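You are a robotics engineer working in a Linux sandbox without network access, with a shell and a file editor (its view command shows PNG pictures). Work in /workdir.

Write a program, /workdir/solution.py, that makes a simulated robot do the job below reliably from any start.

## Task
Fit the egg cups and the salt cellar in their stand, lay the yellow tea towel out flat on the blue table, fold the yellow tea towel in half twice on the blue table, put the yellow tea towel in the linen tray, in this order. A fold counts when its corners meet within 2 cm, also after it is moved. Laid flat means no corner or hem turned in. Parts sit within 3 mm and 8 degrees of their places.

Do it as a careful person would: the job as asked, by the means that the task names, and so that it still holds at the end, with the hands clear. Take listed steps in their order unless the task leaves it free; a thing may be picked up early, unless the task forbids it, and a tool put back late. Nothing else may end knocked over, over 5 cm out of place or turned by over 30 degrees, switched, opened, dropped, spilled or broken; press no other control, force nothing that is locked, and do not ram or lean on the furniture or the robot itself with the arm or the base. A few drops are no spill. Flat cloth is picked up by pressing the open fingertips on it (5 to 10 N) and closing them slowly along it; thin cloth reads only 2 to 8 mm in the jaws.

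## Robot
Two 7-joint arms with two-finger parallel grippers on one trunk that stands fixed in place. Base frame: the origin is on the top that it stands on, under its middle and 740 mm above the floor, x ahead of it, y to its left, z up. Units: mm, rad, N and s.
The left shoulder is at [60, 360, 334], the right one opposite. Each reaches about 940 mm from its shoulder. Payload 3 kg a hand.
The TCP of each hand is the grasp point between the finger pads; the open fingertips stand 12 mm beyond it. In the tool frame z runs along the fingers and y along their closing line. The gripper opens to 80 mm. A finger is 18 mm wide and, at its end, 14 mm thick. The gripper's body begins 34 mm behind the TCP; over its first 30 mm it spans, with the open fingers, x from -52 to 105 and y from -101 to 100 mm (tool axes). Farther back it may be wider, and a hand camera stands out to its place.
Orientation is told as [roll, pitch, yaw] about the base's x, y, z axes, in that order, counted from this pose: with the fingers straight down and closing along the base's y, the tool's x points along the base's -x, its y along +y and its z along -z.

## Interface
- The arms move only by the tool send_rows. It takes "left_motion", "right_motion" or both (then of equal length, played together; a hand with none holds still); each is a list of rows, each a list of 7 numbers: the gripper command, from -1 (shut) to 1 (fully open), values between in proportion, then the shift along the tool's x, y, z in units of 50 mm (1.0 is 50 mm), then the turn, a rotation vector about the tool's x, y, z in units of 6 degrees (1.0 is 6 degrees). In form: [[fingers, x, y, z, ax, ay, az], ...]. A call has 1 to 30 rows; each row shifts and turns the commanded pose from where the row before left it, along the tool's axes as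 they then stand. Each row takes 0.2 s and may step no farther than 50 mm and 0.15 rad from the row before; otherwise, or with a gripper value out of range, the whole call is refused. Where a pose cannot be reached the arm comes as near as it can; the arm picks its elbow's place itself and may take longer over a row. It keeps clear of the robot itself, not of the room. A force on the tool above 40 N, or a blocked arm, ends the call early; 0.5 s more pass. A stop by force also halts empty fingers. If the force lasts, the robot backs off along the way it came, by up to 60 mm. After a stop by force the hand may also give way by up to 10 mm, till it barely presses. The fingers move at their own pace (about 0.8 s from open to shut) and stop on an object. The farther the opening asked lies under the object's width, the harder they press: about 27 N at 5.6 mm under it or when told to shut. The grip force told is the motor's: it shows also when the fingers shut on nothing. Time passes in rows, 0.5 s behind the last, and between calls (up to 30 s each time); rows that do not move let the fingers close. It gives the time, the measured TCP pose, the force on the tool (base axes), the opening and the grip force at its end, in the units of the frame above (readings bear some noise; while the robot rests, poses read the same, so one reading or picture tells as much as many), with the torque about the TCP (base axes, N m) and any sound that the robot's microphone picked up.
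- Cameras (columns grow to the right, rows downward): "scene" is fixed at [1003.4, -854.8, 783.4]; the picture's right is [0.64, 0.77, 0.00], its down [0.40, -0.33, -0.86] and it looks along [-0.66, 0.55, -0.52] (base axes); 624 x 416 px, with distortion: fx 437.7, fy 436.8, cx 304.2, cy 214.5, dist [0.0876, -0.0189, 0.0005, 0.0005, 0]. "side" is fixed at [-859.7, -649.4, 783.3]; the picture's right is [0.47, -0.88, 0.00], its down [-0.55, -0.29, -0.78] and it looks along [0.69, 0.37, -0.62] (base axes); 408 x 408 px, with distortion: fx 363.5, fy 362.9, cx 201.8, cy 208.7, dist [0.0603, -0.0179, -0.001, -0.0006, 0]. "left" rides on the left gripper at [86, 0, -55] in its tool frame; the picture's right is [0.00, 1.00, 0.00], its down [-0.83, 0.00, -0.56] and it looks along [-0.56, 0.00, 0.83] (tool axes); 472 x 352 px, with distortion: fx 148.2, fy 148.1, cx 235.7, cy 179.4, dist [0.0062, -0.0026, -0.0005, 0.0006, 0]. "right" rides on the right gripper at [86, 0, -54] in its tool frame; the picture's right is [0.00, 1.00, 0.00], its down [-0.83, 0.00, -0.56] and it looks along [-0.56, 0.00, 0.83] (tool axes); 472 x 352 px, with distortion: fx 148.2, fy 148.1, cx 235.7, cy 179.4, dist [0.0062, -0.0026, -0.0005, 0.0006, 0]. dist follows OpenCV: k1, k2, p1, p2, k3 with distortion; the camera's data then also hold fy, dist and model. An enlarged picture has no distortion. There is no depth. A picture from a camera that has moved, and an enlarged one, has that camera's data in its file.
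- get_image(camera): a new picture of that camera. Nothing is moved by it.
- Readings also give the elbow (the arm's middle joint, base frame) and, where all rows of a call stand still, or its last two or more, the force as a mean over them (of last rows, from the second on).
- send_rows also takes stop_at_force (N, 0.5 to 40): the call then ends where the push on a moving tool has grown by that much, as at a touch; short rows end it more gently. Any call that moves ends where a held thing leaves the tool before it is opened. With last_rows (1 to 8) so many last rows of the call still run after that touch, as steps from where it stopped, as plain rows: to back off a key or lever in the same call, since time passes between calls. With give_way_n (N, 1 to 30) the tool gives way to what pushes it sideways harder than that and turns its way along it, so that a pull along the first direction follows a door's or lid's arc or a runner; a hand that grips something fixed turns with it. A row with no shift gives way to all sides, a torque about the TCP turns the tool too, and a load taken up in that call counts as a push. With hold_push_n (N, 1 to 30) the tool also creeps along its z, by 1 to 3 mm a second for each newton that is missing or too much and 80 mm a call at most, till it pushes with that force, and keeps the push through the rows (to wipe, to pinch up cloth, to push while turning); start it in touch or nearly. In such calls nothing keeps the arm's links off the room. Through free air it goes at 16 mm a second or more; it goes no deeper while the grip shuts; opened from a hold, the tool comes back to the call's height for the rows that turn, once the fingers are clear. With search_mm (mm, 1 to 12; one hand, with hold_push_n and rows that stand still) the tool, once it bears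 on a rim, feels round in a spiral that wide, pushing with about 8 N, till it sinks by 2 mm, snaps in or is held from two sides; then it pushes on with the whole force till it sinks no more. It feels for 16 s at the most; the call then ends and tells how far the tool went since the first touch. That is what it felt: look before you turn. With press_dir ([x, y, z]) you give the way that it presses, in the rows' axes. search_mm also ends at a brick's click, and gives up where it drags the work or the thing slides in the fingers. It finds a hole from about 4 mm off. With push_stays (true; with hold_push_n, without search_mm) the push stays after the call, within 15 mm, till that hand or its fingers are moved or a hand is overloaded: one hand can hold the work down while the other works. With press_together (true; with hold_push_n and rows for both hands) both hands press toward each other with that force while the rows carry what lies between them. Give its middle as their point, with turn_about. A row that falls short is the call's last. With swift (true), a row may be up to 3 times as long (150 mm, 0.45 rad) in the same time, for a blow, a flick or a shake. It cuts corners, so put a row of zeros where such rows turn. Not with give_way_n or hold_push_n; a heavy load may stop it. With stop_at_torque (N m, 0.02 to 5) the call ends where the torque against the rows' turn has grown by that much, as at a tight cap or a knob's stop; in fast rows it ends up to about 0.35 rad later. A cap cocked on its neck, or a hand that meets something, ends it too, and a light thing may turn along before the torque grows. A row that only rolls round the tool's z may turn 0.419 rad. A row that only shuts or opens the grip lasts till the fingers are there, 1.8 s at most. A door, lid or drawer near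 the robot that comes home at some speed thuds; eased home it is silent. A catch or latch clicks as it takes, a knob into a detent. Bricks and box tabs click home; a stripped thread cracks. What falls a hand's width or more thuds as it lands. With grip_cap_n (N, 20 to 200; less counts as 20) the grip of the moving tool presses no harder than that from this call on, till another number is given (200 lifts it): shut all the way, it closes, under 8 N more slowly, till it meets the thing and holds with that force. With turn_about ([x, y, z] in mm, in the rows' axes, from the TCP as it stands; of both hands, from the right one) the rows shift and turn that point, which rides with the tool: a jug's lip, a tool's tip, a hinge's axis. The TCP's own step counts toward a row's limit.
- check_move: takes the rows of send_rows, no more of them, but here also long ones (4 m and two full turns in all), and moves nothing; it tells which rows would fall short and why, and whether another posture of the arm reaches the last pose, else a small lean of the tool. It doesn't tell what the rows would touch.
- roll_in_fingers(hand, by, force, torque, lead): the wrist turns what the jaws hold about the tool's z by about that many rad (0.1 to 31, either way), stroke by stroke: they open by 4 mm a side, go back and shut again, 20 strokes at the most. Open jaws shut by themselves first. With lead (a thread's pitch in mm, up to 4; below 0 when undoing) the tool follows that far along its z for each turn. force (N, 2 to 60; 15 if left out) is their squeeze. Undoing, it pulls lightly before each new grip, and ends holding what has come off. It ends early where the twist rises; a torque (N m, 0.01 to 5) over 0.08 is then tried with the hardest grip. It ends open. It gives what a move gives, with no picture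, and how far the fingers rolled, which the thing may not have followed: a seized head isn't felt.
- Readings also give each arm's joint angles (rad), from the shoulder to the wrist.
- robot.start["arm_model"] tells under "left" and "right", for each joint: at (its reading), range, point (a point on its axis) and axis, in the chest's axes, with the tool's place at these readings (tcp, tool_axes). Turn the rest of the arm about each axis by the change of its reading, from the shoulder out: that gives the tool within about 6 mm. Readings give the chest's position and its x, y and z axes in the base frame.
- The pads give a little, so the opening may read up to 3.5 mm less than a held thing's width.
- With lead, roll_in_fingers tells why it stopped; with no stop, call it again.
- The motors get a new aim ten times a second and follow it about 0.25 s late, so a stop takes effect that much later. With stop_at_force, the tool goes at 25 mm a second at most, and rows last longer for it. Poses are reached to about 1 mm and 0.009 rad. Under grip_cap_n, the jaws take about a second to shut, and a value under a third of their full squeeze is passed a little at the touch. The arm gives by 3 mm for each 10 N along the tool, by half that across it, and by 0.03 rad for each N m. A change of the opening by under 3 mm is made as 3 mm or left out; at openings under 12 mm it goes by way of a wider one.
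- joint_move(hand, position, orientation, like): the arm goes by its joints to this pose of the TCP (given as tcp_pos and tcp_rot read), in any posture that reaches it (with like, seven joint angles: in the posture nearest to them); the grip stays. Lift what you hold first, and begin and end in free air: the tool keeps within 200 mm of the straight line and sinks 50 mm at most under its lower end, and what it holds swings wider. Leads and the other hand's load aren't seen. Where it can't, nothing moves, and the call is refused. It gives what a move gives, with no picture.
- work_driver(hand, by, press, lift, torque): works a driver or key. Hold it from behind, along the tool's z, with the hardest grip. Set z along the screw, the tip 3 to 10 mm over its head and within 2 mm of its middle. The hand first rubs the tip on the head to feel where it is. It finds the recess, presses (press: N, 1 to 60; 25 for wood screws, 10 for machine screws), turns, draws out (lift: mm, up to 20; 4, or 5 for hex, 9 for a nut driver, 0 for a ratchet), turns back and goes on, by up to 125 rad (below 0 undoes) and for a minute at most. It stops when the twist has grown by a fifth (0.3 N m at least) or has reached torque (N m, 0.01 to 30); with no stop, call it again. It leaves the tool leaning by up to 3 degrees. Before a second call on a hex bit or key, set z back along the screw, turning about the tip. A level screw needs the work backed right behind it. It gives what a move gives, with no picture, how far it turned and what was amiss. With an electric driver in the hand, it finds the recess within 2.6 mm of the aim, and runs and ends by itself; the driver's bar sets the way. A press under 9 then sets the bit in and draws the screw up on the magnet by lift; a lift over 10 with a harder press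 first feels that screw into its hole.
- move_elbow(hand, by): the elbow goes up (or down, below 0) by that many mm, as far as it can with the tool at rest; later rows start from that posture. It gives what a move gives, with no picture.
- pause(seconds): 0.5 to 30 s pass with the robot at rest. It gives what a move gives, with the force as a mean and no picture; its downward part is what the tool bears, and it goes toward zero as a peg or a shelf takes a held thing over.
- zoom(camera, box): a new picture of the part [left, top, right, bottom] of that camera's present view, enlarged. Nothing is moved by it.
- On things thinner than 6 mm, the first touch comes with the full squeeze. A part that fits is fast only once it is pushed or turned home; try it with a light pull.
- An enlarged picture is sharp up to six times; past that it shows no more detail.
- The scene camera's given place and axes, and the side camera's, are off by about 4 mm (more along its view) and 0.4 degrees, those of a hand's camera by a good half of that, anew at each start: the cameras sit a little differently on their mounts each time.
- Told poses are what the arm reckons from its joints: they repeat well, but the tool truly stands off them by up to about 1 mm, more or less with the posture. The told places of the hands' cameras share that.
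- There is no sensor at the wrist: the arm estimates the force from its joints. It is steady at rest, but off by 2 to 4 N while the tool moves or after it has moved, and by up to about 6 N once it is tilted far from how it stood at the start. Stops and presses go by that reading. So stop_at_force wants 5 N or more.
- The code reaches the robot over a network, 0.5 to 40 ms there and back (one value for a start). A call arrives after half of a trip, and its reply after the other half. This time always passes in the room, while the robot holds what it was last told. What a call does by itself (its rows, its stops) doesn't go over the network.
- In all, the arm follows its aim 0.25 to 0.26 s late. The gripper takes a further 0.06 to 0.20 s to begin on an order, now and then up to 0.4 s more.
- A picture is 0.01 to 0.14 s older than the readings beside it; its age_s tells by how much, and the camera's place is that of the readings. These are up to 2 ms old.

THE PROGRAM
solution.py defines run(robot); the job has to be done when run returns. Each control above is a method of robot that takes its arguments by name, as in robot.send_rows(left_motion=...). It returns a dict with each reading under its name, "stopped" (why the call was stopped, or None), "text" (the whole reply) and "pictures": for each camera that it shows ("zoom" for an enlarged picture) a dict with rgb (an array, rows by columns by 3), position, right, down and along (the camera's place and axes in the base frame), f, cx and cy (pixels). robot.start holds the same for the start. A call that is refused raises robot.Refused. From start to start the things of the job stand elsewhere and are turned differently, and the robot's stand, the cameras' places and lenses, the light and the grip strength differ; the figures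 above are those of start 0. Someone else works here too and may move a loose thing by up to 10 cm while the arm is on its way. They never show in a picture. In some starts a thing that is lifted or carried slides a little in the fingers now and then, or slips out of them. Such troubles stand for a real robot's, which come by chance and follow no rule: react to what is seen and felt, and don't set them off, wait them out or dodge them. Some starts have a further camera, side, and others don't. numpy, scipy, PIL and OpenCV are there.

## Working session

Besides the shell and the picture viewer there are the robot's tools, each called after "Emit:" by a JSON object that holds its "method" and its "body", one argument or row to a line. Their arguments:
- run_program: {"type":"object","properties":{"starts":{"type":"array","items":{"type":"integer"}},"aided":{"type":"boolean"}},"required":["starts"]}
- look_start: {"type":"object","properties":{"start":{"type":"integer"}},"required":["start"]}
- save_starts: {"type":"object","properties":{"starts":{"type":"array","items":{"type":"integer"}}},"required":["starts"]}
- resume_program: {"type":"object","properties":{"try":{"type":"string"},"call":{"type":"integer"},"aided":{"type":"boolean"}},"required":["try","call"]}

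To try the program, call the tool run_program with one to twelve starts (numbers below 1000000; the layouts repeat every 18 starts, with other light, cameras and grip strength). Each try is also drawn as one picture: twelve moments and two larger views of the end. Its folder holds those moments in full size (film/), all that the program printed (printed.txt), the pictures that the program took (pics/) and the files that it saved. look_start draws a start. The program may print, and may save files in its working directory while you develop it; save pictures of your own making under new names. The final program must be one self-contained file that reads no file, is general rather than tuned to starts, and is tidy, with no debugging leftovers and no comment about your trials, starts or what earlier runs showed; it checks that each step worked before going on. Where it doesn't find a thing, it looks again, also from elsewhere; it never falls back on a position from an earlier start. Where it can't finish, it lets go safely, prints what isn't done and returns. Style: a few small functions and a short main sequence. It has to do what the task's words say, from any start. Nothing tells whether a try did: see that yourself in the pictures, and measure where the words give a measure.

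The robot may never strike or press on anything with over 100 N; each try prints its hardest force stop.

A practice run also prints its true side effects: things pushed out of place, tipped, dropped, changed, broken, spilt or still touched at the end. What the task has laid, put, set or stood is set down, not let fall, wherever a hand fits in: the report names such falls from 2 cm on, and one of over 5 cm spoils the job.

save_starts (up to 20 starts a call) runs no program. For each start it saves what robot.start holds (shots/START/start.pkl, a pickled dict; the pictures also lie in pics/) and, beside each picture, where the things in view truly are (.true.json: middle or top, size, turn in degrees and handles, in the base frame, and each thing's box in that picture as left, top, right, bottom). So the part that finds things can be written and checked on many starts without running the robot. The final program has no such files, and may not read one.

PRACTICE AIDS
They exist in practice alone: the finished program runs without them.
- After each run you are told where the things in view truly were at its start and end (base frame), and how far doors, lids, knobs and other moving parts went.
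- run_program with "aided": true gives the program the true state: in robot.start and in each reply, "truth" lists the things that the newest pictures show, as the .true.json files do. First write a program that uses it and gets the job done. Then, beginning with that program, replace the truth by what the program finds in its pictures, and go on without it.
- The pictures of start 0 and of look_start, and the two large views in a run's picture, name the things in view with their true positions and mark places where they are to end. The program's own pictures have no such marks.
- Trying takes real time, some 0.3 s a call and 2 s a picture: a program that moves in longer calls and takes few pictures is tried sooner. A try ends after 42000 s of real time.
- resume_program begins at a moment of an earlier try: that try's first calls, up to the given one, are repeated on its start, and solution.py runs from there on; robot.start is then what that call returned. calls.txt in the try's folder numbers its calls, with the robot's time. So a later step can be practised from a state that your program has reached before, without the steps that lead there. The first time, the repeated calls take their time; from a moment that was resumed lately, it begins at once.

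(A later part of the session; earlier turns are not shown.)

```bash
cd /workdir/dev; cat parts/g_main.py parts/f1_tray.py parts/e1_reach.py
```

```text
# ---------------------------------------------------------------- the job

ROUNDS = 8


def find_towel(rig, table, attempt):
    """The towel on the blue table, fetched there if need be, and the way in which to look for a corner of it."""
    try:
        patch = survey(rig, table)
        if patch.area > 12000:
            folded = min(patch.misfit(TWICE_FOLDED), patch.misfit(ONCE_FOLDED)) < 30
            return patch, (1.0, 1.0) if folded else heading(2.4 * attempt - 1.6)
    except Trouble:
        pass
    rest(rig, table, "left")
    fetch_towel(rig, table)
    return survey(rig, table), (1.0, 0.25)


def drop_towel(rig, table):
    """Puts down what the hands hold of the towel, in the middle of the table, and lifts them."""
    held = [h for h in HANDS if rig.holds(h)]
    for h in set(HANDS) - set(held):
        with contextlib.suppress(Trouble):
            rig.grip([h], 40.0)
            rig.rise([h], max(0.0, 160 - rig.aim[h][2]), 24.0)
            if held:
                rest(rig, table, h)
    if held:
        with contextlib.suppress(Trouble):
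            lift(rig, table, held, 300)
            for x, z in ((200.0, 330), (90.0, 120)):
                pair = table.pair(np.array([x, MIDDLE]), min(hold(rig, table)[1], 300) if len(held) > 1 else 0, z)
                rig.go({h: [pair[h]] for h in held}, 36.0)
        with contextlib.suppress(Trouble):
            let_go(rig, table, held)
        rig.grip(held, 40.0)


def put_towel_away(rig, table):
    """Lays the towel out, folds it twice and puts it in the tray; if anything goes wrong, it begins again."""
    for attempt in range(ROUNDS):
        try:
            if attempt:
                empty_tray(rig, table)
            slide_tray(rig, table, TRAY_ASIDE)
            patch = fold_once(rig, table, flatten(rig, table, *find_towel(rig, table, attempt)))
            draw_to_edge(rig, table, fold_again(rig, table, patch))
            load_tray(rig, table)
            return check_tray(rig, table)
        except Trouble as trouble:
            print("Beginning again with the towel, because", trouble)
            drop_towel(rig, table)
    raise Trouble("the towel is not folded and in the tray")


def run(robot):
    rig = Rig(robot)
    table = find_table(rig)
    try:
        fill_stand(rig, table)
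        see_tray(rig, table)
        home = np.r_[table.tray]
        try:
            put_towel_away(rig, table)
        finally:
            slide_tray(rig, table, (160.0, 280.0, home[2]), home)
        check_tray(rig, table)
    except Trouble as trouble:
        print("The job is not done:", trouble)
        drop_towel(rig, table)


# ---------------------------------------------------------------- moving the tray

TRAY_ASIDE = np.array([180.0, 508.0, 0.0])
TRAY_FLOOR = 5.0


def see_tray(rig, table):
    """Looks down on the tray, from further places if it is not where it was."""
    centre, angle = table.tray
    for spot in (centre, (150.0, 380.0), (150.0, 150.0)):
        if hover(rig, table, "left", np.maximum(spot, (120, 0)), 350, -np.pi / 2):
            view = look(rig, "left", square(table.at(spot), 260, 15))
            found = TRAY.fit([view], table.at(centre), angle + table.angle)
            if found[2] < 0.6:
                found = TRAY.find([view], lambda grid, _: length(table.of(grid) - centre) < 170)
            if found[2] > 0.4:
                table.tray = table.of(found[0]), wrap(found[1] - table.angle, angle, np.pi)
                return view
    raise Trouble("the tray is not to be seen")


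def rim_poses(table, places):
    """The left hand's poses on the rim of a long side while the tray goes through places: x, y and turn."""
    options = []
    for turn, pitch, along in itertools.product((0.0, np.pi), (0.0, 0.15, -0.2, -0.4), (0.0, 40.0, 80.0)):
        points = table.at([place[:2] + turned((along, -113.0), place[2]) for place in places])
        yaws = places[:, 2] + table.angle + turn
        middles = bearing("left", points) - 0.785
        yaws = yaws + 2 * np.pi * np.round((middles - yaws).mean() / (2 * np.pi))
        poses = np.array([pitched(point, 29.0, yaw, pitch) for point, yaw in zip(points, yaws)])
        crowding = 45 - gap(hand_balls(poses[:, :3], axes_of(poses)), np.vstack([MAST_BALLS, foot_balls("left")]))
        cost = strain("left", poses) + np.maximum(0, crowding) + 200 * np.maximum(0, abs(yaws - middles) - 2.4)
        options.append((cost.max() + 20 * abs(pitch) + along / 10, poses))
    return min(options, key=lambda option: option[0])[1]


def slide_tray(rig, table, *places):
    """Takes the tray by its rim and slides it through places, as often as it takes to get it to the last one."""
    hand = "left"
    rest(rig, table, "right")
    for _ in range(5):
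        see_tray(rig, table)
        miss = np.r_[table.tray] - places[-1]
        if length(miss[:2]) < 15 and abs(miss[2]) < 0.08:
            return
        places = places if length(miss[:2]) > 60 else places[-1:]
        corners = np.array([np.r_[table.tray], *places])
        way = np.vstack([np.linspace(a, b, 4, endpoint=False) for a, b in zip(corners, corners[1:])] + [corners[-1]])
        poses = rim_poses(table, way)
        joints, costs = present_space(rig, table, hand).best_postures(shifted(poses[0], dz=100)[None, None])
        if not np.isfinite(costs[0]) or not travel(rig, table, hand, joints[0]):
            break
        poses[:, 3] += wrap(poses[0, 3], rig.aim[hand][3]) - poses[0, 3]
        rig.opening[hand] = 32.0
        rig.go({hand: [shifted(poses[0], dz=23)]}, step=18.0)
        if not rig.move({hand: [poses[0]]}, stop_at_force=10.0):
            rig.grip([hand], 0.0)
            if rig.holds(hand):
                rig.move({hand: list(poses[1:])}, step=16.0)
                table.tray = (way[k := length(poses - rig.aim[hand]).argmin(), :2], way[k, 2])
            rig.aim[hand] = rig.measured(hand)
            rig.grip([hand], 20.0)
        rig.rise([hand], 130, step=26.0)
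    raise Trouble("the tray cannot be brought to its place")


# ---------------------------------------------------------------- finding ways for an arm

YAWS = np.radians(np.arange(0, 360, 15.0))
RESTS = {"left": ((130.0, 380.0), 400.0, -np.pi / 2), "right": ((-30.0, -850.0), 460.0, -2.0)}


def joints_of(rig, hand):
    return np.array(rig.state[hand + "_joint angles"])


def awkwardness(joints):
    """A cost for postures that are twisted or near the ends of the joints' ranges."""
    room = np.minimum(joints - JOINT_LOW, JOINT_HIGH - joints)
    return 4 * abs(joints[..., 2]) + 2 * abs(joints[..., 4]) + 300 * (np.maximum(0, 0.3 - room) ** 2).sum(-1)


class Space:
    """The room that one arm has, with the other one in a given posture and with things on the table."""

    def __init__(self, table, hand, other_joints, things=()):
        self.table, self.hand = table, hand
        self.feet = np.vstack([foot_balls(h) for h in HANDS] + [(*SHOULDER[h][:2], 60.0, 98.0) for h in HANDS])
        other = arm_balls(OTHER[hand], other_joints) + [0, 0, 0, 26]
        self.fixed = np.vstack([table.obstacles, other, *things])

    def clearance(self, joints, floor=0.0):
        """How near the arm comes, in these postures, to anything; the walls behind the table included."""
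        balls = arm_balls(self.hand, joints)
        walls = ((TABLE_HALF + [90, 45] - self.table.of(balls) * [-1, 1]).min(-1) - balls[..., 3])[..., 2:].min(-1)
        top = (balls[..., :-4, 2] - balls[..., :-4, 3]).min(-1) - floor
        return np.min([gap(balls[..., 2:, :], self.fixed), gap(balls[..., 9:, :], self.feet), walls, top,
                       gap(balls[..., 11:, :], balls[..., :4, :])], axis=0)

    def best_postures(self, ways, margin=24.0):
        """For each list of poses: the best posture for the first, from which the others can follow, and its cost."""
        last_joint = np.linspace(JOINT_LOW[6] + 0.1, JOINT_HIGH[6] - 0.1, max(56, 1500 // len(ways)))
        joints = postures(self.hand, ways, last_joint).swapaxes(1, 2)
        able = ((joints > JOINT_LOW + 0.05) & (joints < JOINT_HIGH - 0.05)).all((2, 3)) & (abs(joints[..., 2]) < 1.2).all(2)
        costs = np.full(able.shape, np.inf)
        crowding = 58 * np.maximum(0, 1 - self.clearance(joints[able]) / margin) ** 2
        failures = np.exp(-3 * length(joints[able][:, :1] - np.reshape(self.table.shunned[self.hand], (-1, 7))) ** 2).sum(-1)
        costs[able] = (awkwardness(joints[able]) + crowding).max(-1) + 60 * failures
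        return joints[np.arange(len(ways)), costs.argmin(-1), 0], costs.min(-1)

    def over(self, xy, z, yaw):
        """A posture with the hand pointing down over a point of the table's frame, and its cost."""
        joints, costs = self.best_postures(np.array([[pose(self.table.at(xy), z, y)] for y in YAWS]))
        best = np.argmin(costs + 8 * abs(wrap(YAWS - yaw - self.table.angle)))
        return joints[best], costs[best]

    def way(self, start, goal, attempt=0):
        """Postures that lead from one to another with the hand high, pointing down and clear of everything; or None."""
        ends = np.array([start, goal])
        (places, tools, _), rooms = links(self.hand, ends), self.clearance(ends, 45.0)
        tilt = max(-0.5, tools[:, 2, 2].max() + 0.06)

        def free(first, second, count=14):
            joints = np.linspace(first, second, count)
            tcp, axes, _ = links(self.hand, joints)
            wanted = np.minimum(22, (rooms - 4 + length(tcp[..., None, :] - places) / 8).min(-1))
            high = tcp[..., 2] > np.minimum(155, (places[:, 2] - 6 + length(tcp[..., None, :] - places) / 12).min(-1))
            return ((self.clearance(joints, 45.0) > wanted) & (axes[..., 2, 2] < tilt) & high).all(0)

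        if not attempt and free(start, goal, 30):
            return [goal]
        way = grow_way(start, goal, free)
        return way and shortened(way, free)


def grow_way(start, goal, free):
    """A list of postures from one to another, by legs that are free: two trees of them grow till they meet."""
    trees = [[start]], [[goal]]
    for spread in np.linspace(0.4, 2.0, 14):
        for tree in trees:
            aims = start + (goal - start) * RANDOM.uniform(-0.1, 1.1, (240, 1))
            aims += RANDOM.normal(size=aims.shape) * [1, 1, 0.6, 1, 0.6, 1, 1] * RANDOM.uniform(0.2, spread, (240, 1))
            tips = np.array([way[-1] for way in tree])
            roots = length(aims[:, None] - tips).argmin(1)
            steps = unit(aims - tips[roots]) * RANDOM.uniform(0.2, 1.0, (240, 1))
            vias = np.clip(tips[roots] + steps, JOINT_LOW + 0.1, JOINT_HIGH - 0.1)
            tree += [tree[k] + [via] for k, via, able in zip(roots, vias, free(tips[roots], vias, 8)) if able]
        first, second = [np.array([way[-1] for way in tree]) for tree in trees]
        mates = length(first[:, None] - second).argmin(1)
        close = np.argsort(length(first - second[mates]))[:120]
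        ways = [trees[0][k] + trees[1][mates[k]][::-1] for k in close[free(first[close], second[mates[close]], 20)]]
        if ways:
            return min(ways, key=lambda way: length(np.diff(way, axis=0)).sum())
    return None


def shortened(way, free):
    """A way without its start, and without the postures that can be left out; one between its ends stays."""
    way, kept = np.array(way), [0]
    while kept[-1] < len(way) - 1:
        later = np.arange(kept[-1] + 1, len(way) - (kept == [0] and len(way) > 2))
        kept.append(later[free(way[kept[-1]], way[later], 30)].max(initial=later[0]))
    return list(way[kept[1:]])


def present_space(rig, table, hand):
    return Space(table, hand, joints_of(rig, OTHER[hand]))


def step_to(rig, hand, joints, splits=2):
    """Takes an arm to a posture by its joints, in several legs if need be. Tells whether it got there."""
    tcp, axes, _ = links(hand, joints)
    angles = Rotation.from_matrix(axes @ DOWN).as_euler("xyz")
    try:
        reply = rig.call("joint_move", hand=hand, position=tcp.tolist(), orientation=angles.tolist(), like=joints.tolist())
    except Trouble:
        halfway = (joints_of(rig, hand) + joints) / 2
        return splits > 0 and step_to(rig, hand, halfway, splits - 1) and step_to(rig, hand, joints, splits - 1)
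    rig.aim[hand], rig.last_posture[hand] = rig.measured(hand, bearing(hand, tcp) - 0.785 * SIDE[hand]), joints
    return length(rig.aim[hand][:3] - tcp) < 10


def withdraw(rig, hand, poses):
    """Takes a hand back up through poses or, if its arm is blocked, by the joints to the posture that it came from."""
    try:
        rig.go({hand: poses}, step=24.0)
    except Trouble:
        if not step_to(rig, hand, rig.last_posture[hand]):
            raise


def travel(rig, table, hand, goal):
    """Takes an arm to a posture. Tells whether there was a way."""
    for attempt in range(3):
        way = present_space(rig, table, hand).way(joints_of(rig, hand), goal, attempt)
        if way and all(step_to(rig, hand, joints) for joints in way):
            return True
    return False


def hover(rig, table, hand, xy, z, yaw):
    """Takes a hand, pointing down, over a point of the table's frame. Tells whether there was room for it."""
    joints, cost = present_space(rig, table, hand).over(xy, z, yaw)
    return cost < 20 and travel(rig, table, hand, joints)


def straighten(rig, table, hands=HANDS):
    """Brings arms whose elbows have wandered back into their best postures."""
    rig.raise_elbows(hands)
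    for h in hands:
        if abs(joints_of(rig, h)[2]) > 0.3:
            joints, costs = present_space(rig, table, h).best_postures(rig.aim[h][None, None])
            if costs[0] < 60 and (not rig.holds(h) or length(joints[0] - joints_of(rig, h)) < 1.6):
                travel(rig, table, h, joints[0])


def rest_posture(table, hand):
    return Space(table, hand, np.zeros(7)).over(*RESTS[hand])[0]


def rest(rig, table, hand):
    """Takes an arm out of the other's way."""
    goal = rest_posture(table, hand)
    if rig.aim[hand][2] < 90:
        rig.move({hand: [shifted(rig.aim[hand], dz=110 - rig.aim[hand][2])]}, step=24.0)
    for _ in range(3):
        if length(joints_of(rig, hand) - goal) < 0.2 or travel(rig, table, hand, goal):
            return
        rig.move({hand: [shifted(rig.aim[hand], *(-40 * axes_of(rig.aim[hand])[:, 2]))]})
    raise Trouble(f"the {hand} arm finds no way to its rest")


def pitched(xy, z, yaw, pitch):
    return pose(xy, z, yaw, pitch * heading(yaw))
```

```bash
cd /workdir/dev; sed -n 296,348p parts/f2_towel.py; cat parts/a_motion.py
```

```text
def lay_flaps(rig, table, span):
    """Lays the towel down as it hangs between two ends, drawing it in over the front edge to spread its flaps."""
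    lay(rig, table, span - 12, [(FRONT + 45, 370), (FRONT + 45, 175), (FRONT - 15, 150), (120, 75), (65, 60)], MIDDLE - 10)
    rig.raise_elbows()


def find_tail(rig, table):
    """The end of the towel that trails from the left hand, or None if it hangs too short for the right one."""
    with contextlib.suppress(Trouble):
        tail = survey(rig, table, ["right"], 235.0)
        if tail.points[:, 1].min() < 215:
            return tail
    return None


def hold_corners(rig, table, patch, way):
    """Gets opposite corners into the hands and tells their span: the hanging towel's lowest point is a corner."""
    for attempt in range(5):
        if patch.farthest(way, 22.0)[1] < -20:
            rest(rig, table, "right")
        else:
            rig.go({"right": [table.pose("right", (230, -260), 330, np.pi / 2, True)]})
        take_tip(rig, table, "left", way, 0.0, patch)
        lift(rig, table, ["left"], 150)
        rig.go({"left": [table.pose("left", xy, z, -1.0, True) for xy, z in (((200, 60), 480), ((230, -40), 670))]})
        rig.raise_elbows(["left"])
        rig.go({"left": [table.pose("left", xy, z, -1.0, True) for xy, z in (((235, -50), 610), ((130, 350), 340))]}, 40.0)
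        check_hold(rig, ["left"])
        tail = find_tail(rig, table)
        if tail is None:
            rest(rig, table, "right")
            rig.go({"left": [table.pose("left", xy, z, -1.0, True) for xy, z in (((200, -40), 340), ((200, 230), 110))]}, 40.0)
            let_go(rig, table, ["left"])
            patch, way = survey(rig, table), (0.25, -1.0)
            continue
        take_tip(rig, table, "right", (0.25, -1.0), 235.0, tail)
        lift(rig, table, ["right"], 120)
        follow(rig, [table.pair(np.array([190.0, MIDDLE]), 320, 370)])
        rig.raise_elbows()
        span = stretch(rig, table, 580)
        if span > 550:
            return span
        lay_flaps(rig, table, span)
        let_go(rig, table)
        patch, way = survey(rig, table), (1.0, 0.3 - 0.6 * (attempt % 2))
    raise Trouble("two corners of the towel cannot be got")


def hold_long_edge(rig, table, span):
    """Lays the towel down as it hangs from its diagonal, and takes the upper of its two flaps by the long edge."""
    lay_flaps(rig, table, span)
import contextlib
import dataclasses
import itertools

import cv2
import numpy as np
from scipy import ndimage, optimize
from scipy.spatial.transform import Rotation

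HANDS = ("left", "right")
OTHER = {"left": "right", "right": "left"}
SHOULDER = {"left": np.array([60.0, 360.0, 334.0]), "right": np.array([60.0, -360.0, 334.0])}
SIDE = {"left": 1.0, "right": -1.0}
DOWN = np.diag([-1.0, 1.0, -1.0])
UP = np.array([0.0, 0.0, 1.0])
QUARTERS = np.array([(-1, 1), (1, 1), (1, -1), (-1, -1)], float)
RANDOM = np.random.default_rng(0)


class Trouble(Exception):
    """A step did not work."""


# ---------------------------------------------------------------- geometry

def unit(v):
    v = np.asarray(v, float)
    return v / np.maximum(np.linalg.norm(v, axis=-1, keepdims=True), 1e-9)


def length(v):
    return np.linalg.norm(v, axis=-1)


def heading(angle):
    return np.stack([np.cos(angle), np.sin(angle)], -1)


def angle_of(v):
    return np.arctan2(v[..., 1], v[..., 0])


def across(v):
    """The vector turned a quarter turn to the left."""
    return np.stack([-v[..., 1], v[..., 0]], -1)


def lifted(xy, z=0.0):
    xy = np.asarray(xy, float)
    return np.concatenate([xy, np.broadcast_to(np.asarray(z, float)[..., None], xy[..., :1].shape)], -1)


def turned(v, angle):
    return np.asarray(v, float) @ np.array([heading(angle), across(heading(angle))])


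def lattice(low, high, step):
    return np.dstack(np.meshgrid(*[np.arange(a, b, step) for a, b in zip(low, high)], indexing="ij"))


def wrap(angle, near=0.0, period=2 * np.pi):
    return (angle - near + period / 2) % period + near - period / 2


def pose(xy, z, yaw, lean=(0.0, 0.0)):
    """A hand's pose: the TCP, the heading of its camera, and the way its fingers lean (rad)."""
    return np.array([xy[0], xy[1], z, yaw, lean[0], lean[1]], float)


def shifted(p, dx=0.0, dy=0.0, dz=0.0):
    return p + np.array([dx, dy, dz, 0.0, 0.0, 0.0])


def axes_of(p):
    """The tool's axes, as columns, of one pose or of several."""
    _, _, _, yaw, lean_x, lean_y = np.reshape(p, (-1, 6)).T
    turn = Rotation.from_rotvec(np.c_[lean_y, -lean_x, 0 * yaw]) * Rotation.from_rotvec(yaw[:, None] * UP)
    return (turn.as_matrix() @ DOWN).reshape(*np.shape(p)[:-1], 3, 3)


def bearing(hand, xy):
    """The direction of a point as seen from an arm's foot."""
    return wrap(angle_of(np.asarray(xy)[..., :2] - SHOULDER[hand][:2]), -0.7)


def wrist_yaw(hand, xy, yaw):
    """The yaw, give or take whole turns, that lies within the wrist's range at that point."""
    return wrap(yaw, bearing(hand, xy) - 0.785 * SIDE[hand])


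# ---------------------------------------------------------------- the robot

class Rig:
    """The robot, with the poses and openings that its hands were last told."""

    def __init__(self, robot):
        self.robot = robot
        self.state = robot.start
        self.aim = {h: self.measured(h, bearing(h, self.state[h + "_tcp_pos"]) - 0.785 * SIDE[h]) for h in HANDS}
        self.opening = {h: min(self.width(h), 80.0) if self.width(h) > 15 else 0.0 for h in HANDS}
        self.camera_error = {h: np.zeros(2) for h in HANDS}
        self.last_posture = {}

    def call(self, name, **arguments):
        try:
            reply = getattr(self.robot, name)(**arguments)
        except self.robot.Refused as refusal:
            raise Trouble(f"{name} was refused: {refusal}") from refusal
        if "left_tcp_pos" in reply:
            self.state = reply
        return reply

    def measured(self, hand, near=None):
        axes = Rotation.from_euler("xyz", self.state[hand + "_tcp_rot"]).as_matrix() @ DOWN
        lean = unit(axes[:2, 2]) * np.arctan2(length(axes[:2, 2]), -axes[2, 2])
        twist = axes_of(pose((0, 0), 0, 0, lean)).T @ axes
        yaw = wrap(np.arctan2(twist[0, 1], twist[0, 0]), self.aim[hand][3] if near is None else near)
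        return np.array([*self.state[hand + "_tcp_pos"], yaw, *lean])

    def width(self, hand):
        return self.state[hand + "_width"]

    def force(self, hand):
        return np.array(self.state[hand + "_wrist_force"])

    def holds(self, hand, force=1.0):
        return self.opening[hand] == 0 and self.width(hand) > 1.2 and self.state[hand + "_grip_force"] > force

    def track(self, paths, step, turn=0.14):
        """The poses, one for each row, by which the hands go through their paths in step with each other."""
        track = {h: [self.aim[h]] for h in paths}
        for goals in zip(*paths.values()):
            legs = {h: g - track[h][-1] for h, g in zip(paths, goals)}
            count = max(max(length(d[:3]) / step, length(d[3:]) / turn) for d in legs.values())
            shares = np.linspace(0, 1, max(1, int(np.ceil(count - 1e-6))) + 1)[1:, None]
            for h, d in legs.items():
                track[h] += list(track[h][-1] + shares * d)
        return {h: np.array(poses[1:]) for h, poses in track.items()}

    def rows(self, track):
        rows = {}
        for h, poses in track.items():
            poses = np.vstack([self.aim[h], poses])
            axes = axes_of(poses)
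            back = axes[:-1].transpose(0, 2, 1)
            shifts = (back @ np.diff(poses[:, :3], axis=0)[..., None])[..., 0] / 50
            turns = Rotation.from_matrix(back @ axes[1:]).as_rotvec() / np.radians(6)
            rows[h + "_motion"] = np.c_[np.full(len(shifts), self.opening[h] / 40 - 1), shifts, turns].tolist()
        return rows

    def misses(self, track):
        """How far the hands are from each row of a track."""
        return np.max([length(poses[:, :3] - self.state[h + "_tcp_pos"]) for h, poses in track.items()], axis=0)

    def move(self, paths, step=48.0, **options):
        """Takes each hand through its list of poses. Tells why it stopped early, else None."""
        track = self.track(paths, step)
        for first in range(0, len(self.misses(track)), 30):
            part = {h: poses[first:first + 30] for h, poses in track.items()}
            reply = self.call("send_rows", **self.rows(part), **options)
            allowed = 2.5 if any("short" in key or "reach" in key for key in reply) else 9.0
            why = reply["stopped"] or ("a row fell short" if self.misses(part)[-1] > allowed else None)
            for h, poses in part.items():
                self.aim[h] = self.measured(h, (self.aim[h][3] + poses[-1, 3]) / 2) if why else poses[-1]
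            if why:
                return why
        return None

    def go(self, paths, step=48.0):
        """Like move, but sees to it that the hands arrive."""
        track = self.track(paths, step)
        for _ in range(5):
            why = self.move(track, step)
            rising = all(poses[-1, 2] > self.aim[h][2] + 5 for h, poses in track.items())
            if why and "short" not in why and "left the tool" not in why and not ("force" in why and rising):
                raise Trouble(why)
            misses = self.misses(track)
            if misses[-1] < 4:
                return
            self.aim.update({h: self.measured(h) for h in track})
            track = {h: poses[min(misses.argmin() + 1, len(poses) - 1):] for h, poses in track.items()}
        raise Trouble("a hand cannot get to its place")

    def shift(self, hands, dx=0.0, dy=0.0, dz=0.0, step=48.0):
        self.go({h: [shifted(self.aim[h], dx, dy, dz)] for h in hands}, step)

    def rise(self, hands, dz, step=14.0):
        """Lifts hands off what they pressed on; that may take more than one try."""
        goals = {h: [shifted(self.aim[h], dz=dz)] for h in hands}
        if self.move(goals, step) and self.move(goals, step):
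            self.go(goals, step)

    def press(self, hands, depth=2.3):
        """Lowers hands in small steps, till the arms give by that much; each millimetre is about 2 N."""
        def given(h):
            return self.measured(h)[2] - self.aim[h][2]

        wanted = {h: depth * (1 - length(self.aim[h][4:]) / 2) + np.clip(given(h), -1.0, 0.8) for h in hands}
        most = {h: self.force(h)[2] + 2.4 * depth for h in hands}
        for _ in range(12):
            steps = {h: np.clip(wanted[h] - given(h), 0, 1.5 - length(self.aim[h][4:])) * (self.force(h)[2] < most[h]) for h in hands}
            if max(steps.values()) < 0.4 or self.move({h: [shifted(self.aim[h], dz=-d)] for h, d in steps.items()}, 0.4):
                return

    def raise_elbows(self, hands=HANDS):
        """Brings back up the elbows that have swung out to a side."""
        for h in hands:
            elbow = (self.state[h + "_elbow"] - SHOULDER[h])[:2]
            if abs(across(heading(bearing(h, self.aim[h]))) @ elbow) > 35:
                self.call("move_elbow", hand=h, by=200)

    def jaws(self, openings, drift=None):
        """Takes the fingers through lists of openings; the hands drift by so much for each millimetre of these."""
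        rows = {h: [] for h in openings}
        for h, widths in openings.items():
            for width in widths:
                shift = drift[h] * (width - self.opening[h]) if drift else np.zeros(3)
                rows[h].append([float(width) / 40 - 1, *(shift @ axes_of(self.aim[h]) / 50).tolist(), 0, 0, 0])
                self.opening[h], self.aim[h] = float(width), shifted(self.aim[h], *shift)
        why = self.call("send_rows", **{h + "_motion": r for h, r in rows.items()})["stopped"]
        if why:
            self.aim.update({h: self.measured(h) for h in rows})
            self.opening.update({h: min(self.width(h), 80.0) for h in rows if self.state[h + "_grip_force"] < 2})
        return why

    def can(self, paths):
        try:
            return "short" not in self.call("check_move", **self.rows(self.track(paths, 400.0, 1.2)))["text"]
        except Trouble:
            return False

    def grip(self, hands, opening):
        return self.jaws({h: [opening] for h in hands})
```

```bash
cd /workdir/dev; cat parts/e3_fit.py; cat clothdev.py e41.py e30.py
```

```text
# ---------------------------------------------------------------- fitting the parts in their stand

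PITCHES = np.array([0.0, 0.2, -0.2, 0.4, -0.4, 0.6, -0.6, 0.8, -0.8, -1.0])
FITTING_PITCHES = 4
NEAREST_HOLE = 160.0
SURVEYS = 16
LYING_GRIP = 43.0
# For taking a part that lies: whether the hand's camera looks toward its top (1) or its foot (-1), and the hand's pitch.
LYING_TAKES = list(itertools.product((1, -1), (0.4, 0.25, 0.0, -0.4, -0.8)))


class Reach:
    """A way for a hand to come down on a point: its pose there, its posture above, and what that costs."""

    def __init__(self, hand, low, joints, cost, anew):
        self.hand, self.low, self.joints, self.cost, self.anew = hand, low, joints, cost, anew

    def approach(self, rig, table):
        """Brings the hand above the point, with another heading if the first will not do. Tells whether it could."""
        rest(rig, table, OTHER[self.hand])
        for _ in range(3):
            if travel(rig, table, self.hand, self.joints):
                self.low[3] = wrap(self.low[3], rig.aim[self.hand][3])
                if rig.can({self.hand: [self.low]}):
                    return True
            table.shunned[self.hand] = table.shunned[self.hand][-7:] + [self.joints]
            other = self.anew()
            if other.cost > self.cost + 45:
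                break
            self.low, self.joints = other.low, other.joints
        return False


def backed(low):
    """A pose above another, from which the fingers point at it."""
    return shifted(low, dz=80.0) - np.concatenate([85 * axes_of(low)[..., :2, 2], 0 * low[..., 2:]], -1)


def straight(low):
    return [shifted(low, dz=80.0), low, backed(low)]


def slanting(low):
    return [backed(low), low]


def sideways(low):
    return [low + np.pad(80 * across(heading(low[:, 3])), ((0, 0), (0, 4))), low]


def fan(xy, z, pitches):
    return np.array([[pitched(xy, z, yaw, pitch) for yaw in YAWS] for pitch in pitches])


def reaches(rig, table, hand, rows, things, path=straight, margin=24.0):
    """For each row of poses, the best way for a hand to come to one of them by that kind of path."""
    low = rows.reshape(-1, 6)
    space = Space(table, hand, rest_posture(table, OTHER[hand]), things)
    joints, costs = space.best_postures(np.stack(path(low), 1), margin)
    costs += np.nan_to_num(abs(joints[:, 6] - joints_of(rig, hand)[6]) + joints[:, 0] ** 4 / 2) + 15 * length(low[:, 4:])
    best = costs.reshape(len(rows), -1).argmin(1) + np.arange(len(rows)) * rows.shape[1]
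    return [Reach(hand, low[k].copy(), joints[k], costs[k], lambda row=row: reaches(rig, table, hand, row[None], things, path, margin)[0])
            for k, row in zip(best, rows)]


def come_to(rig, table, rows, things, path=straight):
    """Brings whichever hand is fittest to the beginning of a reach, and tells that; or None."""
    options = sorted((r for hand in HANDS for r in reaches(rig, table, hand, rows, things, path)), key=lambda r: r.cost)
    return next((r for r in options if r.cost < 160 and r.approach(rig, table)), None)


def free_spot(table, setting, part):
    """A bare place on the table that both hands reach with ease."""
    grid = lattice((100, -200), (320, 200), 10.0).reshape(-1, 2)
    others = [p.xy for p in setting.others(part)] + [*holes_of(setting.stand, CUP)]
    room = np.minimum(length(grid[:, None] - table.of(others)).min(1), 30 - inside(grid, *table.tray, TRAY_HALF))
    return table.at(grid[np.argmin(length(grid - [200, -50]) + 5 * np.maximum(0, 130 - room))])


def standing_moves(rig, table, setting, part, hole):
    """Ways to take a part and bring it to a hole or, if that is too awkward, to a free spot; each with its cost."""
    kind, things, spot = part.kind, setting.things(part), free_spot(table, setting, part)
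    for hand in HANDS:
        idle = 8 * (length(joints_of(rig, hand) - rest_posture(table, hand)) < 0.2)
        takes = reaches(rig, table, hand, fan(part.xy, part.floor + kind.grip, PITCHES), things, slanting)
        if hole is not None:
            puts = reaches(rig, table, hand, fan(hole, HOLE_FLOOR + kind.grip, PITCHES[:FITTING_PITCHES]), things)
            yield from ((take.cost + put.cost + idle, take, put, True) for take, put in zip(takes, puts))
        if length(spot - part.xy) > 40:
            puts = reaches(rig, table, hand, fan(spot, kind.grip, PITCHES), things)
            yield from ((take.cost + put.cost + idle + 40, take, put, False) for take, put in zip(takes, puts))


def slab(centre, angle, half, top):
    """Balls that cover the top of a low, rectangular thing."""
    return lifted(lifted(centre + turned(lattice(12 - half, half, 27.0).reshape(-1, 2), angle), top - 18), 19.0)


def fallen_moves(rig, table, setting, part):
    """Ways to take a part that lies and to stand it on a free spot or, if that is too awkward, to lay it there."""
    (*xy, z), (turn, rise), spot = part.along(LYING_GRIP), part.lie[3:], free_spot(table, setting, part)
    things = setting.things(part) + [slab(*setting.stand, STAND.half, STAND_TOP),
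                                     slab(table.at(table.tray[0]), table.tray[1] + table.angle, TRAY_HALF, 30.0)]
    rows = np.array([[pitched(xy, max(z, 17.0), turn + np.pi * (side < 0), pitch)] for side, pitch in LYING_TAKES])
    for hand in HANDS:
        takes = reaches(rig, table, hand, rows, things, slanting, 10.0)
        for final_rise, height, detour in ((1.47, LYING_GRIP, 0), (part.kind.lying_rise, 22.0, 60)):
            pitches = [pitch + side * (final_rise - rise) for side, pitch in LYING_TAKES]
            puts = reaches(rig, table, hand, fan(spot, height, pitches), things, straight, 10.0)
            yield from ((take.cost + put.cost + detour, take, put, False) for take, put in zip(takes, puts))


def look_closely(rig, hand, part, reach):
    """Where a part stands, if it is still within that reach of where it was seen."""
    view = look(rig, hand, square(part.xy, reach + 45, 30))
    found = part.kind.find([view], lattice(part.xy - reach, part.xy + reach, 0.6), part.floor)
    if not found:
        raise Trouble(f"{part.kind.name} is no longer where it was")
    return found[0]


def take_part(rig, part, reach):
    hand, low, high = reach.hand, reach.low, rig.aim[reach.hand]
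    if part.lie is None:
        low[:2] = part.xy = look_closely(rig, hand, part, 28.0)
    rig.opening[hand] = part.kind.opening
    rig.go({hand: [shifted(low, *(-45 * axes_of(low)[:, 2]))]}, step=16.0)
    if rig.move({hand: [low]}, stop_at_force=10.0):
        raise Trouble(f"the fingers met something on their way to {part.kind.name}")
    rig.grip([hand], 0.0)
    withdraw(rig, hand, [shifted(low, dz=14), high])
    check_part(rig, hand)


def check_part(rig, hand):
    if rig.width(hand) < 15 or not rig.holds(hand):
        raise Trouble("the part is not in the fingers")


def release_part(rig, hand, kind):
    """Opens the fingers and takes them up along their own line."""
    low = rig.aim[hand] = rig.measured(hand)
    rig.grip([hand], min(rig.width(hand) + 12, kind.opening))
    withdraw(rig, hand, [shifted(low, dz=24), backed(low)])


def set_down(rig, hand, kind, low):
    """Lowers a part till it stands on whatever is under it."""
    rig.move({hand: [shifted(low, dz=14)]}, step=24.0, stop_at_force=12.0)
    rig.move({hand: [shifted(low, dz=-6)]}, step=3.0, stop_at_force=6.0)
    release_part(rig, hand, kind)


def refit_stand(rig, hand, setting):
    view = look(rig, hand, square(setting.stand[0], 90, STAND_TOP))
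    centre, angle, plain = STAND.fit([view], *setting.stand)
    if plain < 0.25 or length(centre - setting.stand[0]) > 18:
        raise Trouble("the stand is no longer where it was")
    setting.stand = centre, angle
    return view


def seat_part(rig, setting, kind, reach):
    """Brings the foot of the part over its hole, by seeing the two together, and lowers it in."""
    hand, low, hang = reach.hand, reach.low, kind.grip
    view = refit_stand(rig, hand, setting)
    hole = round_edge(view, nearest(holes_of(setting.stand, kind), low[:2]), 6.0, STAND_TOP, kind.hole, 2.2, [-1.0, 0.0, 0.0])
    tcp = rig.measured(hand)
    offset = round_edge(look(rig, hand, square(tcp[:2], 30, tcp[2] - hang)), tcp[:2], 8.0, tcp[2] - hang, kind.foot, 1.3) - tcp[:2]
    for attempt in range(4):
        rig.go({hand: [np.r_[hole - offset, STAND_TOP + hang + 10, low[3:]]]}, step=20.0)
        check_part(rig, hand)
        hole = round_edge(look(rig, hand, square(hole, 30, STAND_TOP)), hole, 3.0, STAND_TOP, kind.hole, 1.2, [-1.0, 0.0, 0.0])
        aim = np.r_[hole - offset + 1.2 * (attempt > 0) * heading(low[3] + 2.1 * attempt), STAND_TOP + hang + 3, low[3:]]
        rig.go({hand: [aim]}, step=4.0)
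        rig.aim[hand] = rig.measured(hand)
        rig.move({hand: [aim, shifted(aim, dz=HOLE_FLOOR - STAND_TOP - 3.5)]}, step=2.0, stop_at_force=6.0)
        sunk = rig.measured(hand)[2] - hang < HOLE_FLOOR + 3
        if sunk:
            break
    release_part(rig, hand, kind)
    refit_stand(rig, hand, setting)
    part = Part(kind, nearest(holes_of(setting.stand, kind), hole), HOLE_FLOOR)
    seen = part.xy if sunk else look_closely(rig, hand, part, 14.0)
    if length(seen - part.xy) < kind.doubt:
        setting.seated.append(part)
    else:
        setting.loose.insert(0, Part(kind, seen, STAND_TOP - 3))


def move_part(rig, table, setting, part, moves):
    """Carries out the best of such moves that has a free way. Tells whether there was one."""
    for cost, take, put, direct in sorted(moves, key=lambda move: move[0])[:14]:
        space = Space(table, take.hand, rest_posture(table, OTHER[take.hand]))
        if cost < 200 and space.way(take.joints, put.joints) and take.approach(rig, table):
            break
    else:
        return False
    hand, kind = take.hand, part.kind
    take_part(rig, part, take)
    try:
        if not put.approach(rig, table):
            raise Trouble(f"the arm cannot bring {kind.name} to its place")
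        check_part(rig, hand)
        if direct:
            setting.loose.remove(part)
            seat_part(rig, setting, kind, put)
            return True
    except Trouble:
        if rig.holds(hand) and take.approach(rig, table):
            set_down(rig, hand, kind, take.low)
        raise
    set_down(rig, hand, kind, put.low)
    part.xy, part.floor = put.low[:2], 0.0
    return True


def pick_up_fallen(rig, table, setting, part):
    """Sees from two places how a part lies, and takes it to a free spot. Tells whether it could."""
    reach = come_to(rig, table, fan(part.xy, 150.0, (0.0, -0.3, -0.6)), setting.things(), sideways)
    if reach:
        views = [look(rig, reach.hand, square(part.xy, 62, 20))]
        rig.go({reach.hand: [reach.low]})
        views.append(look(rig, reach.hand, square(part.xy, 62, 20)))
        part.lie, plain = part.kind.fit_lying(views, part.lie)
        if plain < 0.3:
            return False
    return move_part(rig, table, setting, part, fallen_moves(rig, table, setting, part))


def ease_stand(rig, table, setting):
    """Draws the stand a little away from an arm's foot, if its holes are too near that for any hand."""
    centre, angle = setting.stand
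    foot = nearest(np.array([SHOULDER[h][:2] for h in HANDS]), centre)
    way = unit(centre - foot)
    shift = min(NEAREST_HOLE - length(holes_of(setting.stand, CUP) - foot).min(), 42 - table.eased)
    if shift < 8 or setting.seated:
        return
    for part in setting.loose:
        if inside(part.xy, centre + shift * way, angle, STAND.half) > -(35 if part.kind is CUP else 75):
            move_part(rig, table, setting, part, standing_moves(rig, table, setting, part, None))
    point = centre + 42 * heading(wrap(angle, angle_of(way), np.pi / 2))
    reach = come_to(rig, table, fan(point, STAND_TOP + 13, [0.0]), setting.things())
    if reach:
        hand = reach.hand
        refit_stand(rig, hand, setting)
        rig.opening[hand] = 0.0
        rig.go({hand: [shifted(reach.low, dz=3)]}, step=16.0)
        rig.press([hand], 3.0)
        rig.move({hand: [shifted(rig.aim[hand], *shift * way)]}, step=4.0)
        drawn = (rig.measured(hand) - reach.low)[:2]
        rig.rise([hand], 110, step=24.0)
        rig.grip([hand], CUP.opening)
        setting.stand, table.eased = (centre + drawn, angle), table.eased + length(drawn)
        refit_stand(rig, hand, setting)


def fit_parts(rig, table, setting):
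    """Fits the parts that stand about: the cups first, and beginning with those nearest to the stand."""
    ease_stand(rig, table, setting)
    for _ in range(10):
        parts = sorted(setting.loose, key=lambda p: (-p.floor, p.kind is SALT, length(p.xy - setting.stand[0])))
        if not any(move_part(rig, table, setting, p, standing_moves(rig, table, setting, p, setting.hole_for(p))) for p in parts):
            return


def fill_stand(rig, table):
    """Works on the parts, and looks at them anew, till all of them sit in their stand."""
    seated = []
    for attempt in range(SURVEYS):
        try:
            setting = survey_parts(rig, table, attempt, any(p.kind is SALT for p in seated))
            seated = setting.seated
            if len(seated) == 5:
                table.stand, table.obstacles = setting.stand, np.vstack([table.obstacles, *setting.things()])
                table.shunned = {h: [] for h in HANDS}
                return
            if not any(pick_up_fallen(rig, table, setting, part) for part in setting.fallen):
                fit_parts(rig, table, setting)
        except Trouble as trouble:
            print("Looking again, because", trouble)
            for hand in HANDS:
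                if rig.aim[hand][2] < 120:
                    with contextlib.suppress(Trouble):
                        release_part(rig, hand, CUP)
    raise Trouble("not all the parts sit in their stand")
def true_tray(T):
    if 'linen tray inside' not in Dev.truth: return np.r_[T.tray]
    t=Dev.truth['linen tray inside'][0]; return np.r_[T.of(t['top']),wrap(np.radians(t["yaw"])-T.angle+np.pi/2,T.tray[1] if T.tray else 0.7,np.pi)]
def sizes(p): c=p.corners; return S([length(c[i]-c[i-1]) for i in range(4)])
def w_survey(p,rig,T,hands=HANDS,*a,**k):
    c=tc()
    if len(hands)<2: return
    if p.area>.8*TOWEL.prod():
        k=[np.argmin(length(c[:,:2]-x)) for x in p.corners]; log('corners',S(c))
        rep('F#%d'%Dev.n,'z'+S(c[k,2]),'off'+S(length(c[k,:2]-p.corners)),'tip'+S(length(p.tips-p.corners)),'m%d'%p.misfit(TOWEL),'FLAT'*bool(p.is_flat()))
    else: rep('sv#%d'%Dev.n,'A%.2f'%(p.area/TOWEL.prod()),*([sizes(p),'m%d'%min(p.misfit(TWICE_FOLDED),p.misfit(ONCE_FOLDED))] if 'fold' in Dev.tag or 'load' in Dev.tag else []))
watch('survey',w_survey)
watch('pinch',lambda r,rig,T,spots,*a,**k: rep('p'+Dev.tag.replace('pinch_','')[:3],*['%s%s/%d'%(h[0],rig.width(h),rig.state[h+'_grip_force']) if rig.width(h)>1.2 else h[0]+'X' for h in spots]))
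watch('stretch',lambda r,*a: rep('span',int(r)))
_pt=pinch_tip
def pinch_tip(rig,T,h,p,tip,*a):
    log('tip',S(tip)); rep('e%d a%d'%(length(tc()[:,:2]-tip).min(),np.degrees(p.angles[length(p.edge-tip).argmin()]))); return _pt(rig,T,h,p,tip,*a)
watch('pinch_tip'); watch('press_corners',lambda r,*a: r and rep('ramp')); watch('lay_out',lambda r,rig,T,i: rep('in' if i else 'out'))
watch('see_tray',lambda r,rig,T: log('tray',S(np.r_[T.tray]*[1,1,57.3]),'err',F1((np.r_[T.tray]-true_tray(T))*[1,1,57.3])))
watch('slide_tray',lambda r,rig,T,*a: rep('tray #%d'%Dev.n,S(true_tray(T)*[1,1,57.3])))
watch('check_cameras',lambda r,rig,T: rep('cam',*[F1(rig.camera_error[h]) for h in HANDS]))
def w_pm(rig,T,p):
    c=tc()[:,:2]; m=[(c[i]+c[i-1])/2 for i in range(4)]; log('mid err',F1(nearest(np.array(m),p.near)-p.near),F1(nearest(np.array(m),p.far)-p.far)); return _pm(rig,T,p)
_pm=pinch_middle; pinch_middle=w_pm
def close_ups(rig,T,tag):
    old=Dev.tag; Dev.tag=tag; c=tc()
    m=c.mean(0)[:2]; h=min(HANDS,key=lambda h: length(T.of(rig.aim[h])-m))
    if rig.aim[h][2]>200: look(rig,h,square(T.at(m),50,8))
    Dev.tag=old
_fo=fold_once
def fold_once(rig,T,p):
    try: return _fo(rig,T,p)
    finally: rep('FOLD1',S(sorted(eval(gaps()))[:2])); log(S(tc()))
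watch('load_tray',lambda r,rig,T: (snap(rig,'loaded',T.tray[0],0,220),0))
for n in 'fetch_towel hold_corners hold_long_edge pinch_corners pinch_middle take_right_edge hang_over_edge grip_edge fold_once fold_again drop_towel'.split(): watch(n)
watch('flatten',lambda r,rig,*a: snap(rig,'flat'))
_ft=find_table
def find_table(rig): Dev.table=_ft(rig); return Dev.table
def print(*a): rep('P#%d'%Dev.n,*a)
_fs=fill_stand
def fill_stand(rig,T):
    try: _fs(rig,T)
    except Trouble as e: rep('PARTS FAILED'); T.stand=true_stand(); rest(rig,T,'left')
SURVEYS=7
def stack(): c=tc(); c=c[np.argsort(c[:,2])]; return 'G%d x%s y%s z%s'%(max(eval(gaps())),S(c[:,0]-c[0,0]),S(c[:,1]-c[0,1]),S(c[:,2]))
_fo2=fold_once
def fold_once(rig,T,p):
    Dev.trace=1
    try: return _fo2(rig,T,p)
    except Trouble: Dev.trace=0; raise
_fa2=fold_again
def fold_again(rig,T,p):
    try: p=_fa2(rig,T,p)
    except Trouble: Dev.trace=0; raise
    finally: rep('F2',stack())
    return p
watch('draw_to_edge'); watch('twice_folded',lambda r,*a: Dev.tag=='load_tray' and rep('DR',stack(),S(r.corners[[0,3]])))
watch('load_tray',lambda *a: (setattr(Dev,'trace',0),rep('LD',stack())))
class Enough(BaseException): pass
_c3=Rig.call
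def capped(self,name,**k):
    if Dev.n>=CAP: rep('CAP'); raise KeyError('cap')
    return _c3(self,name,**k)
Rig.call=capped; CAP=1100
ROUNDS=4
watch('towel_in_tray',lambda p,v,T: rep('intray',sizes(p),'m%d'%p.misfit(TWICE_FOLDED),S(p.points.min(0)),S(p.points.max(0))))
watch('empty_tray'); watch('check_tray',lambda r,rig,T: rep('CHECK',max(eval(gaps()))))
_run=run
@guarded
def run(robot):
    _run(robot); rig=Rig(robot); snap(rig,'end',Dev.table.tray[0],0,220); tell('END',gaps(),'t',int(Dev.time))
_dc=Rig.call
def dc(self,name,**k):
    r=_dc(self,name,**k); Dev.time=r.get('t',getattr(Dev,'time',0)); return r
Rig.call=dc
watch('take_right_edge',lambda r,rig,*a: rep('grips',rig.width('left'),rig.width('right')))
```

```bash
cd /workdir/runs; for s in 193 196 197 198 200 208; do echo == $s; grep -E '^(F2|DR|LD|FOLD1|grips|intray|CHECK|END)' 079_start$s/rep.txt | tr '\n' '|' | cut -c1-900; echo; done; cat ../dev/t44.py; cat ../dev/trace.py
```

```text
== 193
FOLD1 [10,17]|grips 2.5 3.1|F2 G14 x[0,-2,1,-3] y[0,-8,-12,-13] z[1,1,2,6]|DR G14 x[0,-3,1,-3] y[0,-10,-13,-13] z[1,1,2,6] [[136,178],[160,-1]]|grips 4.7 5.0|LD G28 x[0,-21,-3,-20] y[0,-14,7,-13] z[6,6,8,10]|intray [182,255,178,260] m3 [-126,-84] [144,110]|CHECK 28|intray [177,256,185,261] m4 [-114,-102] [151,97]|CHECK 28|END #522 0.26 top 25 [8,24,4,28] [8,4,24,28,25,26] t 876|

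== 196
FOLD1 [6,8]|grips 2.6 3.0|F2 G11 x[0,10,4,4] y[0,5,-2,2] z[1,2,2,5]|DR G11 x[0,-4,-8,-2] y[0,-9,-7,-5] z[-7,-6,-5,3] [[144,184],[162,10]]|grips 3.7 7.0|LD G11 x[0,8,11,7] y[0,1,-1,2] z[6,6,8,10]|intray [184,259,185,262] m4 [-142,-89] [124,102]|CHECK 11|intray [178,259,175,269] m8 [-137,-106] [144,92]|CHECK 9|END #740 0.26 top 21 [7,6,7,3] [7,7,6,3,9,5] t 1181|

== 197
FOLD1 [5,8]|grips 2.5 3.4|F2 G16 x[0,0,4,-8] y[0,5,0,4] z[2,3,8,15]|DR G14 x[0,-1,5,-4] y[0,4,2,2] z[1,2,4,14] [[126,179],[140,4]]|grips 5.8 6.1|LD G13 x[0,8,11,9] y[0,1,3,6] z[8,9,9,16]|intray [185,258,182,258] m3 [-140,-88] [126,106]|CHECK 13|intray [180,264,179,275] m11 [-140,-102] [144,94]|END #633 0.26 top 23 [9,13,8,4] [9,8,13,4,9,11] t 1052|

== 198
FOLD1 [10,18]|grips 1.9 3.3|F2 G14 x[0,1,-1,-9] y[0,-1,5,6] z[1,7,8,10]|DR G11 x[0,2,-1,-4] y[0,-2,5,2] z[0,4,6,10] [[141,185],[163,11]]|grips 3.7 5.3|LD G19 x[0,11,6,5] y[0,10,4,15] z[6,13,13,17]|intray [184,256,178,261] m3 [-134,-88] [138,100]|CHECK 19|intray [181,257,178,261] m3 [-126,-94] [138,88]|CHECK 20|END #988 0.26 top 24 [10,20,9,7] [10,9,20,7,16,12] t 1634|

== 200
FOLD1 [9,20]|grips 1.9 3.2|F2 G17 x[0,0,3,-4] y[0,-1,5,-2] z[1,3,5,17]|DR G20 x[0,1,3,3] y[0,-1,5,-1] z[-7,-6,-5,13] [[147,175],[163,-1]]|grips 4.2 6.7|LD G20 x[0,7,11,2] y[0,6,11,14] z[6,9,12,20]|intray [181,257,174,261] m3 [-140,-90] [132,92]|CHECK 20|intray [178,257,179,267] m6 [-128,-100] [152,85]|CHECK 21|END #453 0.26 top 22 [10,21,13,6] [10,13,21,6,16,15] t 744|

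== 208
FOLD1 [4,8]|grips 2.1 2.7|F2 G21 x[0,16,-2,6] y[0,-5,5,3] z[2,4,5,6]|DR G20 x[0,-3,4,16] y[0,4,4,-2] z[1,2,3,4] [[119,175],[157,-14]]|grips 3.0 4.5|LD G41 x[0,1,24,29] y[0,3,10,12] z[8,9,30,35]|intray [183,253,187,256] m5 [-142,-107] [130,91]|CHECK 41|intray [157,252,183,260] m13 [-150,-119] [140,73]|END #508 0.26 top 49 [3,45,2,46] [3,2,45,46,43,48] t 923|

import glob,re,sys,numpy as np
def S(a): return str(np.round(a).astype(int).tolist()).replace(' ','')
d=glob.glob('../runs/%s_start%s'%(sys.argv[1],sys.argv[2]))[0]; L=open(d+'/log.txt').read().split('\n')
st=[i for i,l in enumerate(L) if l.startswith('>> '+sys.argv[3])][int(sys.argv[4])]; n=0
for i in range(st,len(L)):
    l=L[i]
    if l.startswith('#') and ('send_rows' in l or 'joint_mov' in l):
        t=re.sub(r' q\[[^]]*\] e\[[^]]*\]|send_rows t [0-9.]*|joint_mov t [0-9.]*','',l); t=re.sub(r'(\d)\.\d([ \]])',r'\1\2',t)
        C=np.array(eval(L[i+1].split()[1]),float) if L[i+1].startswith('   C') else None
        n+=1
        if n>int(sys.argv[5]): print(t[:140],'' if C is None else 'x%s y%s z%s'%(S(C[:,0]),S(C[:,1]),S(C[:,2])))
        if n>=int(sys.argv[6]): break
_c2=Rig.call
def traced(self,name,**k):
    r=_c2(self,name,**k)
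    if getattr(Dev,'trace',0) and name=='send_rows': log('   C',S(tc()))
    return r
Rig.call=traced
```

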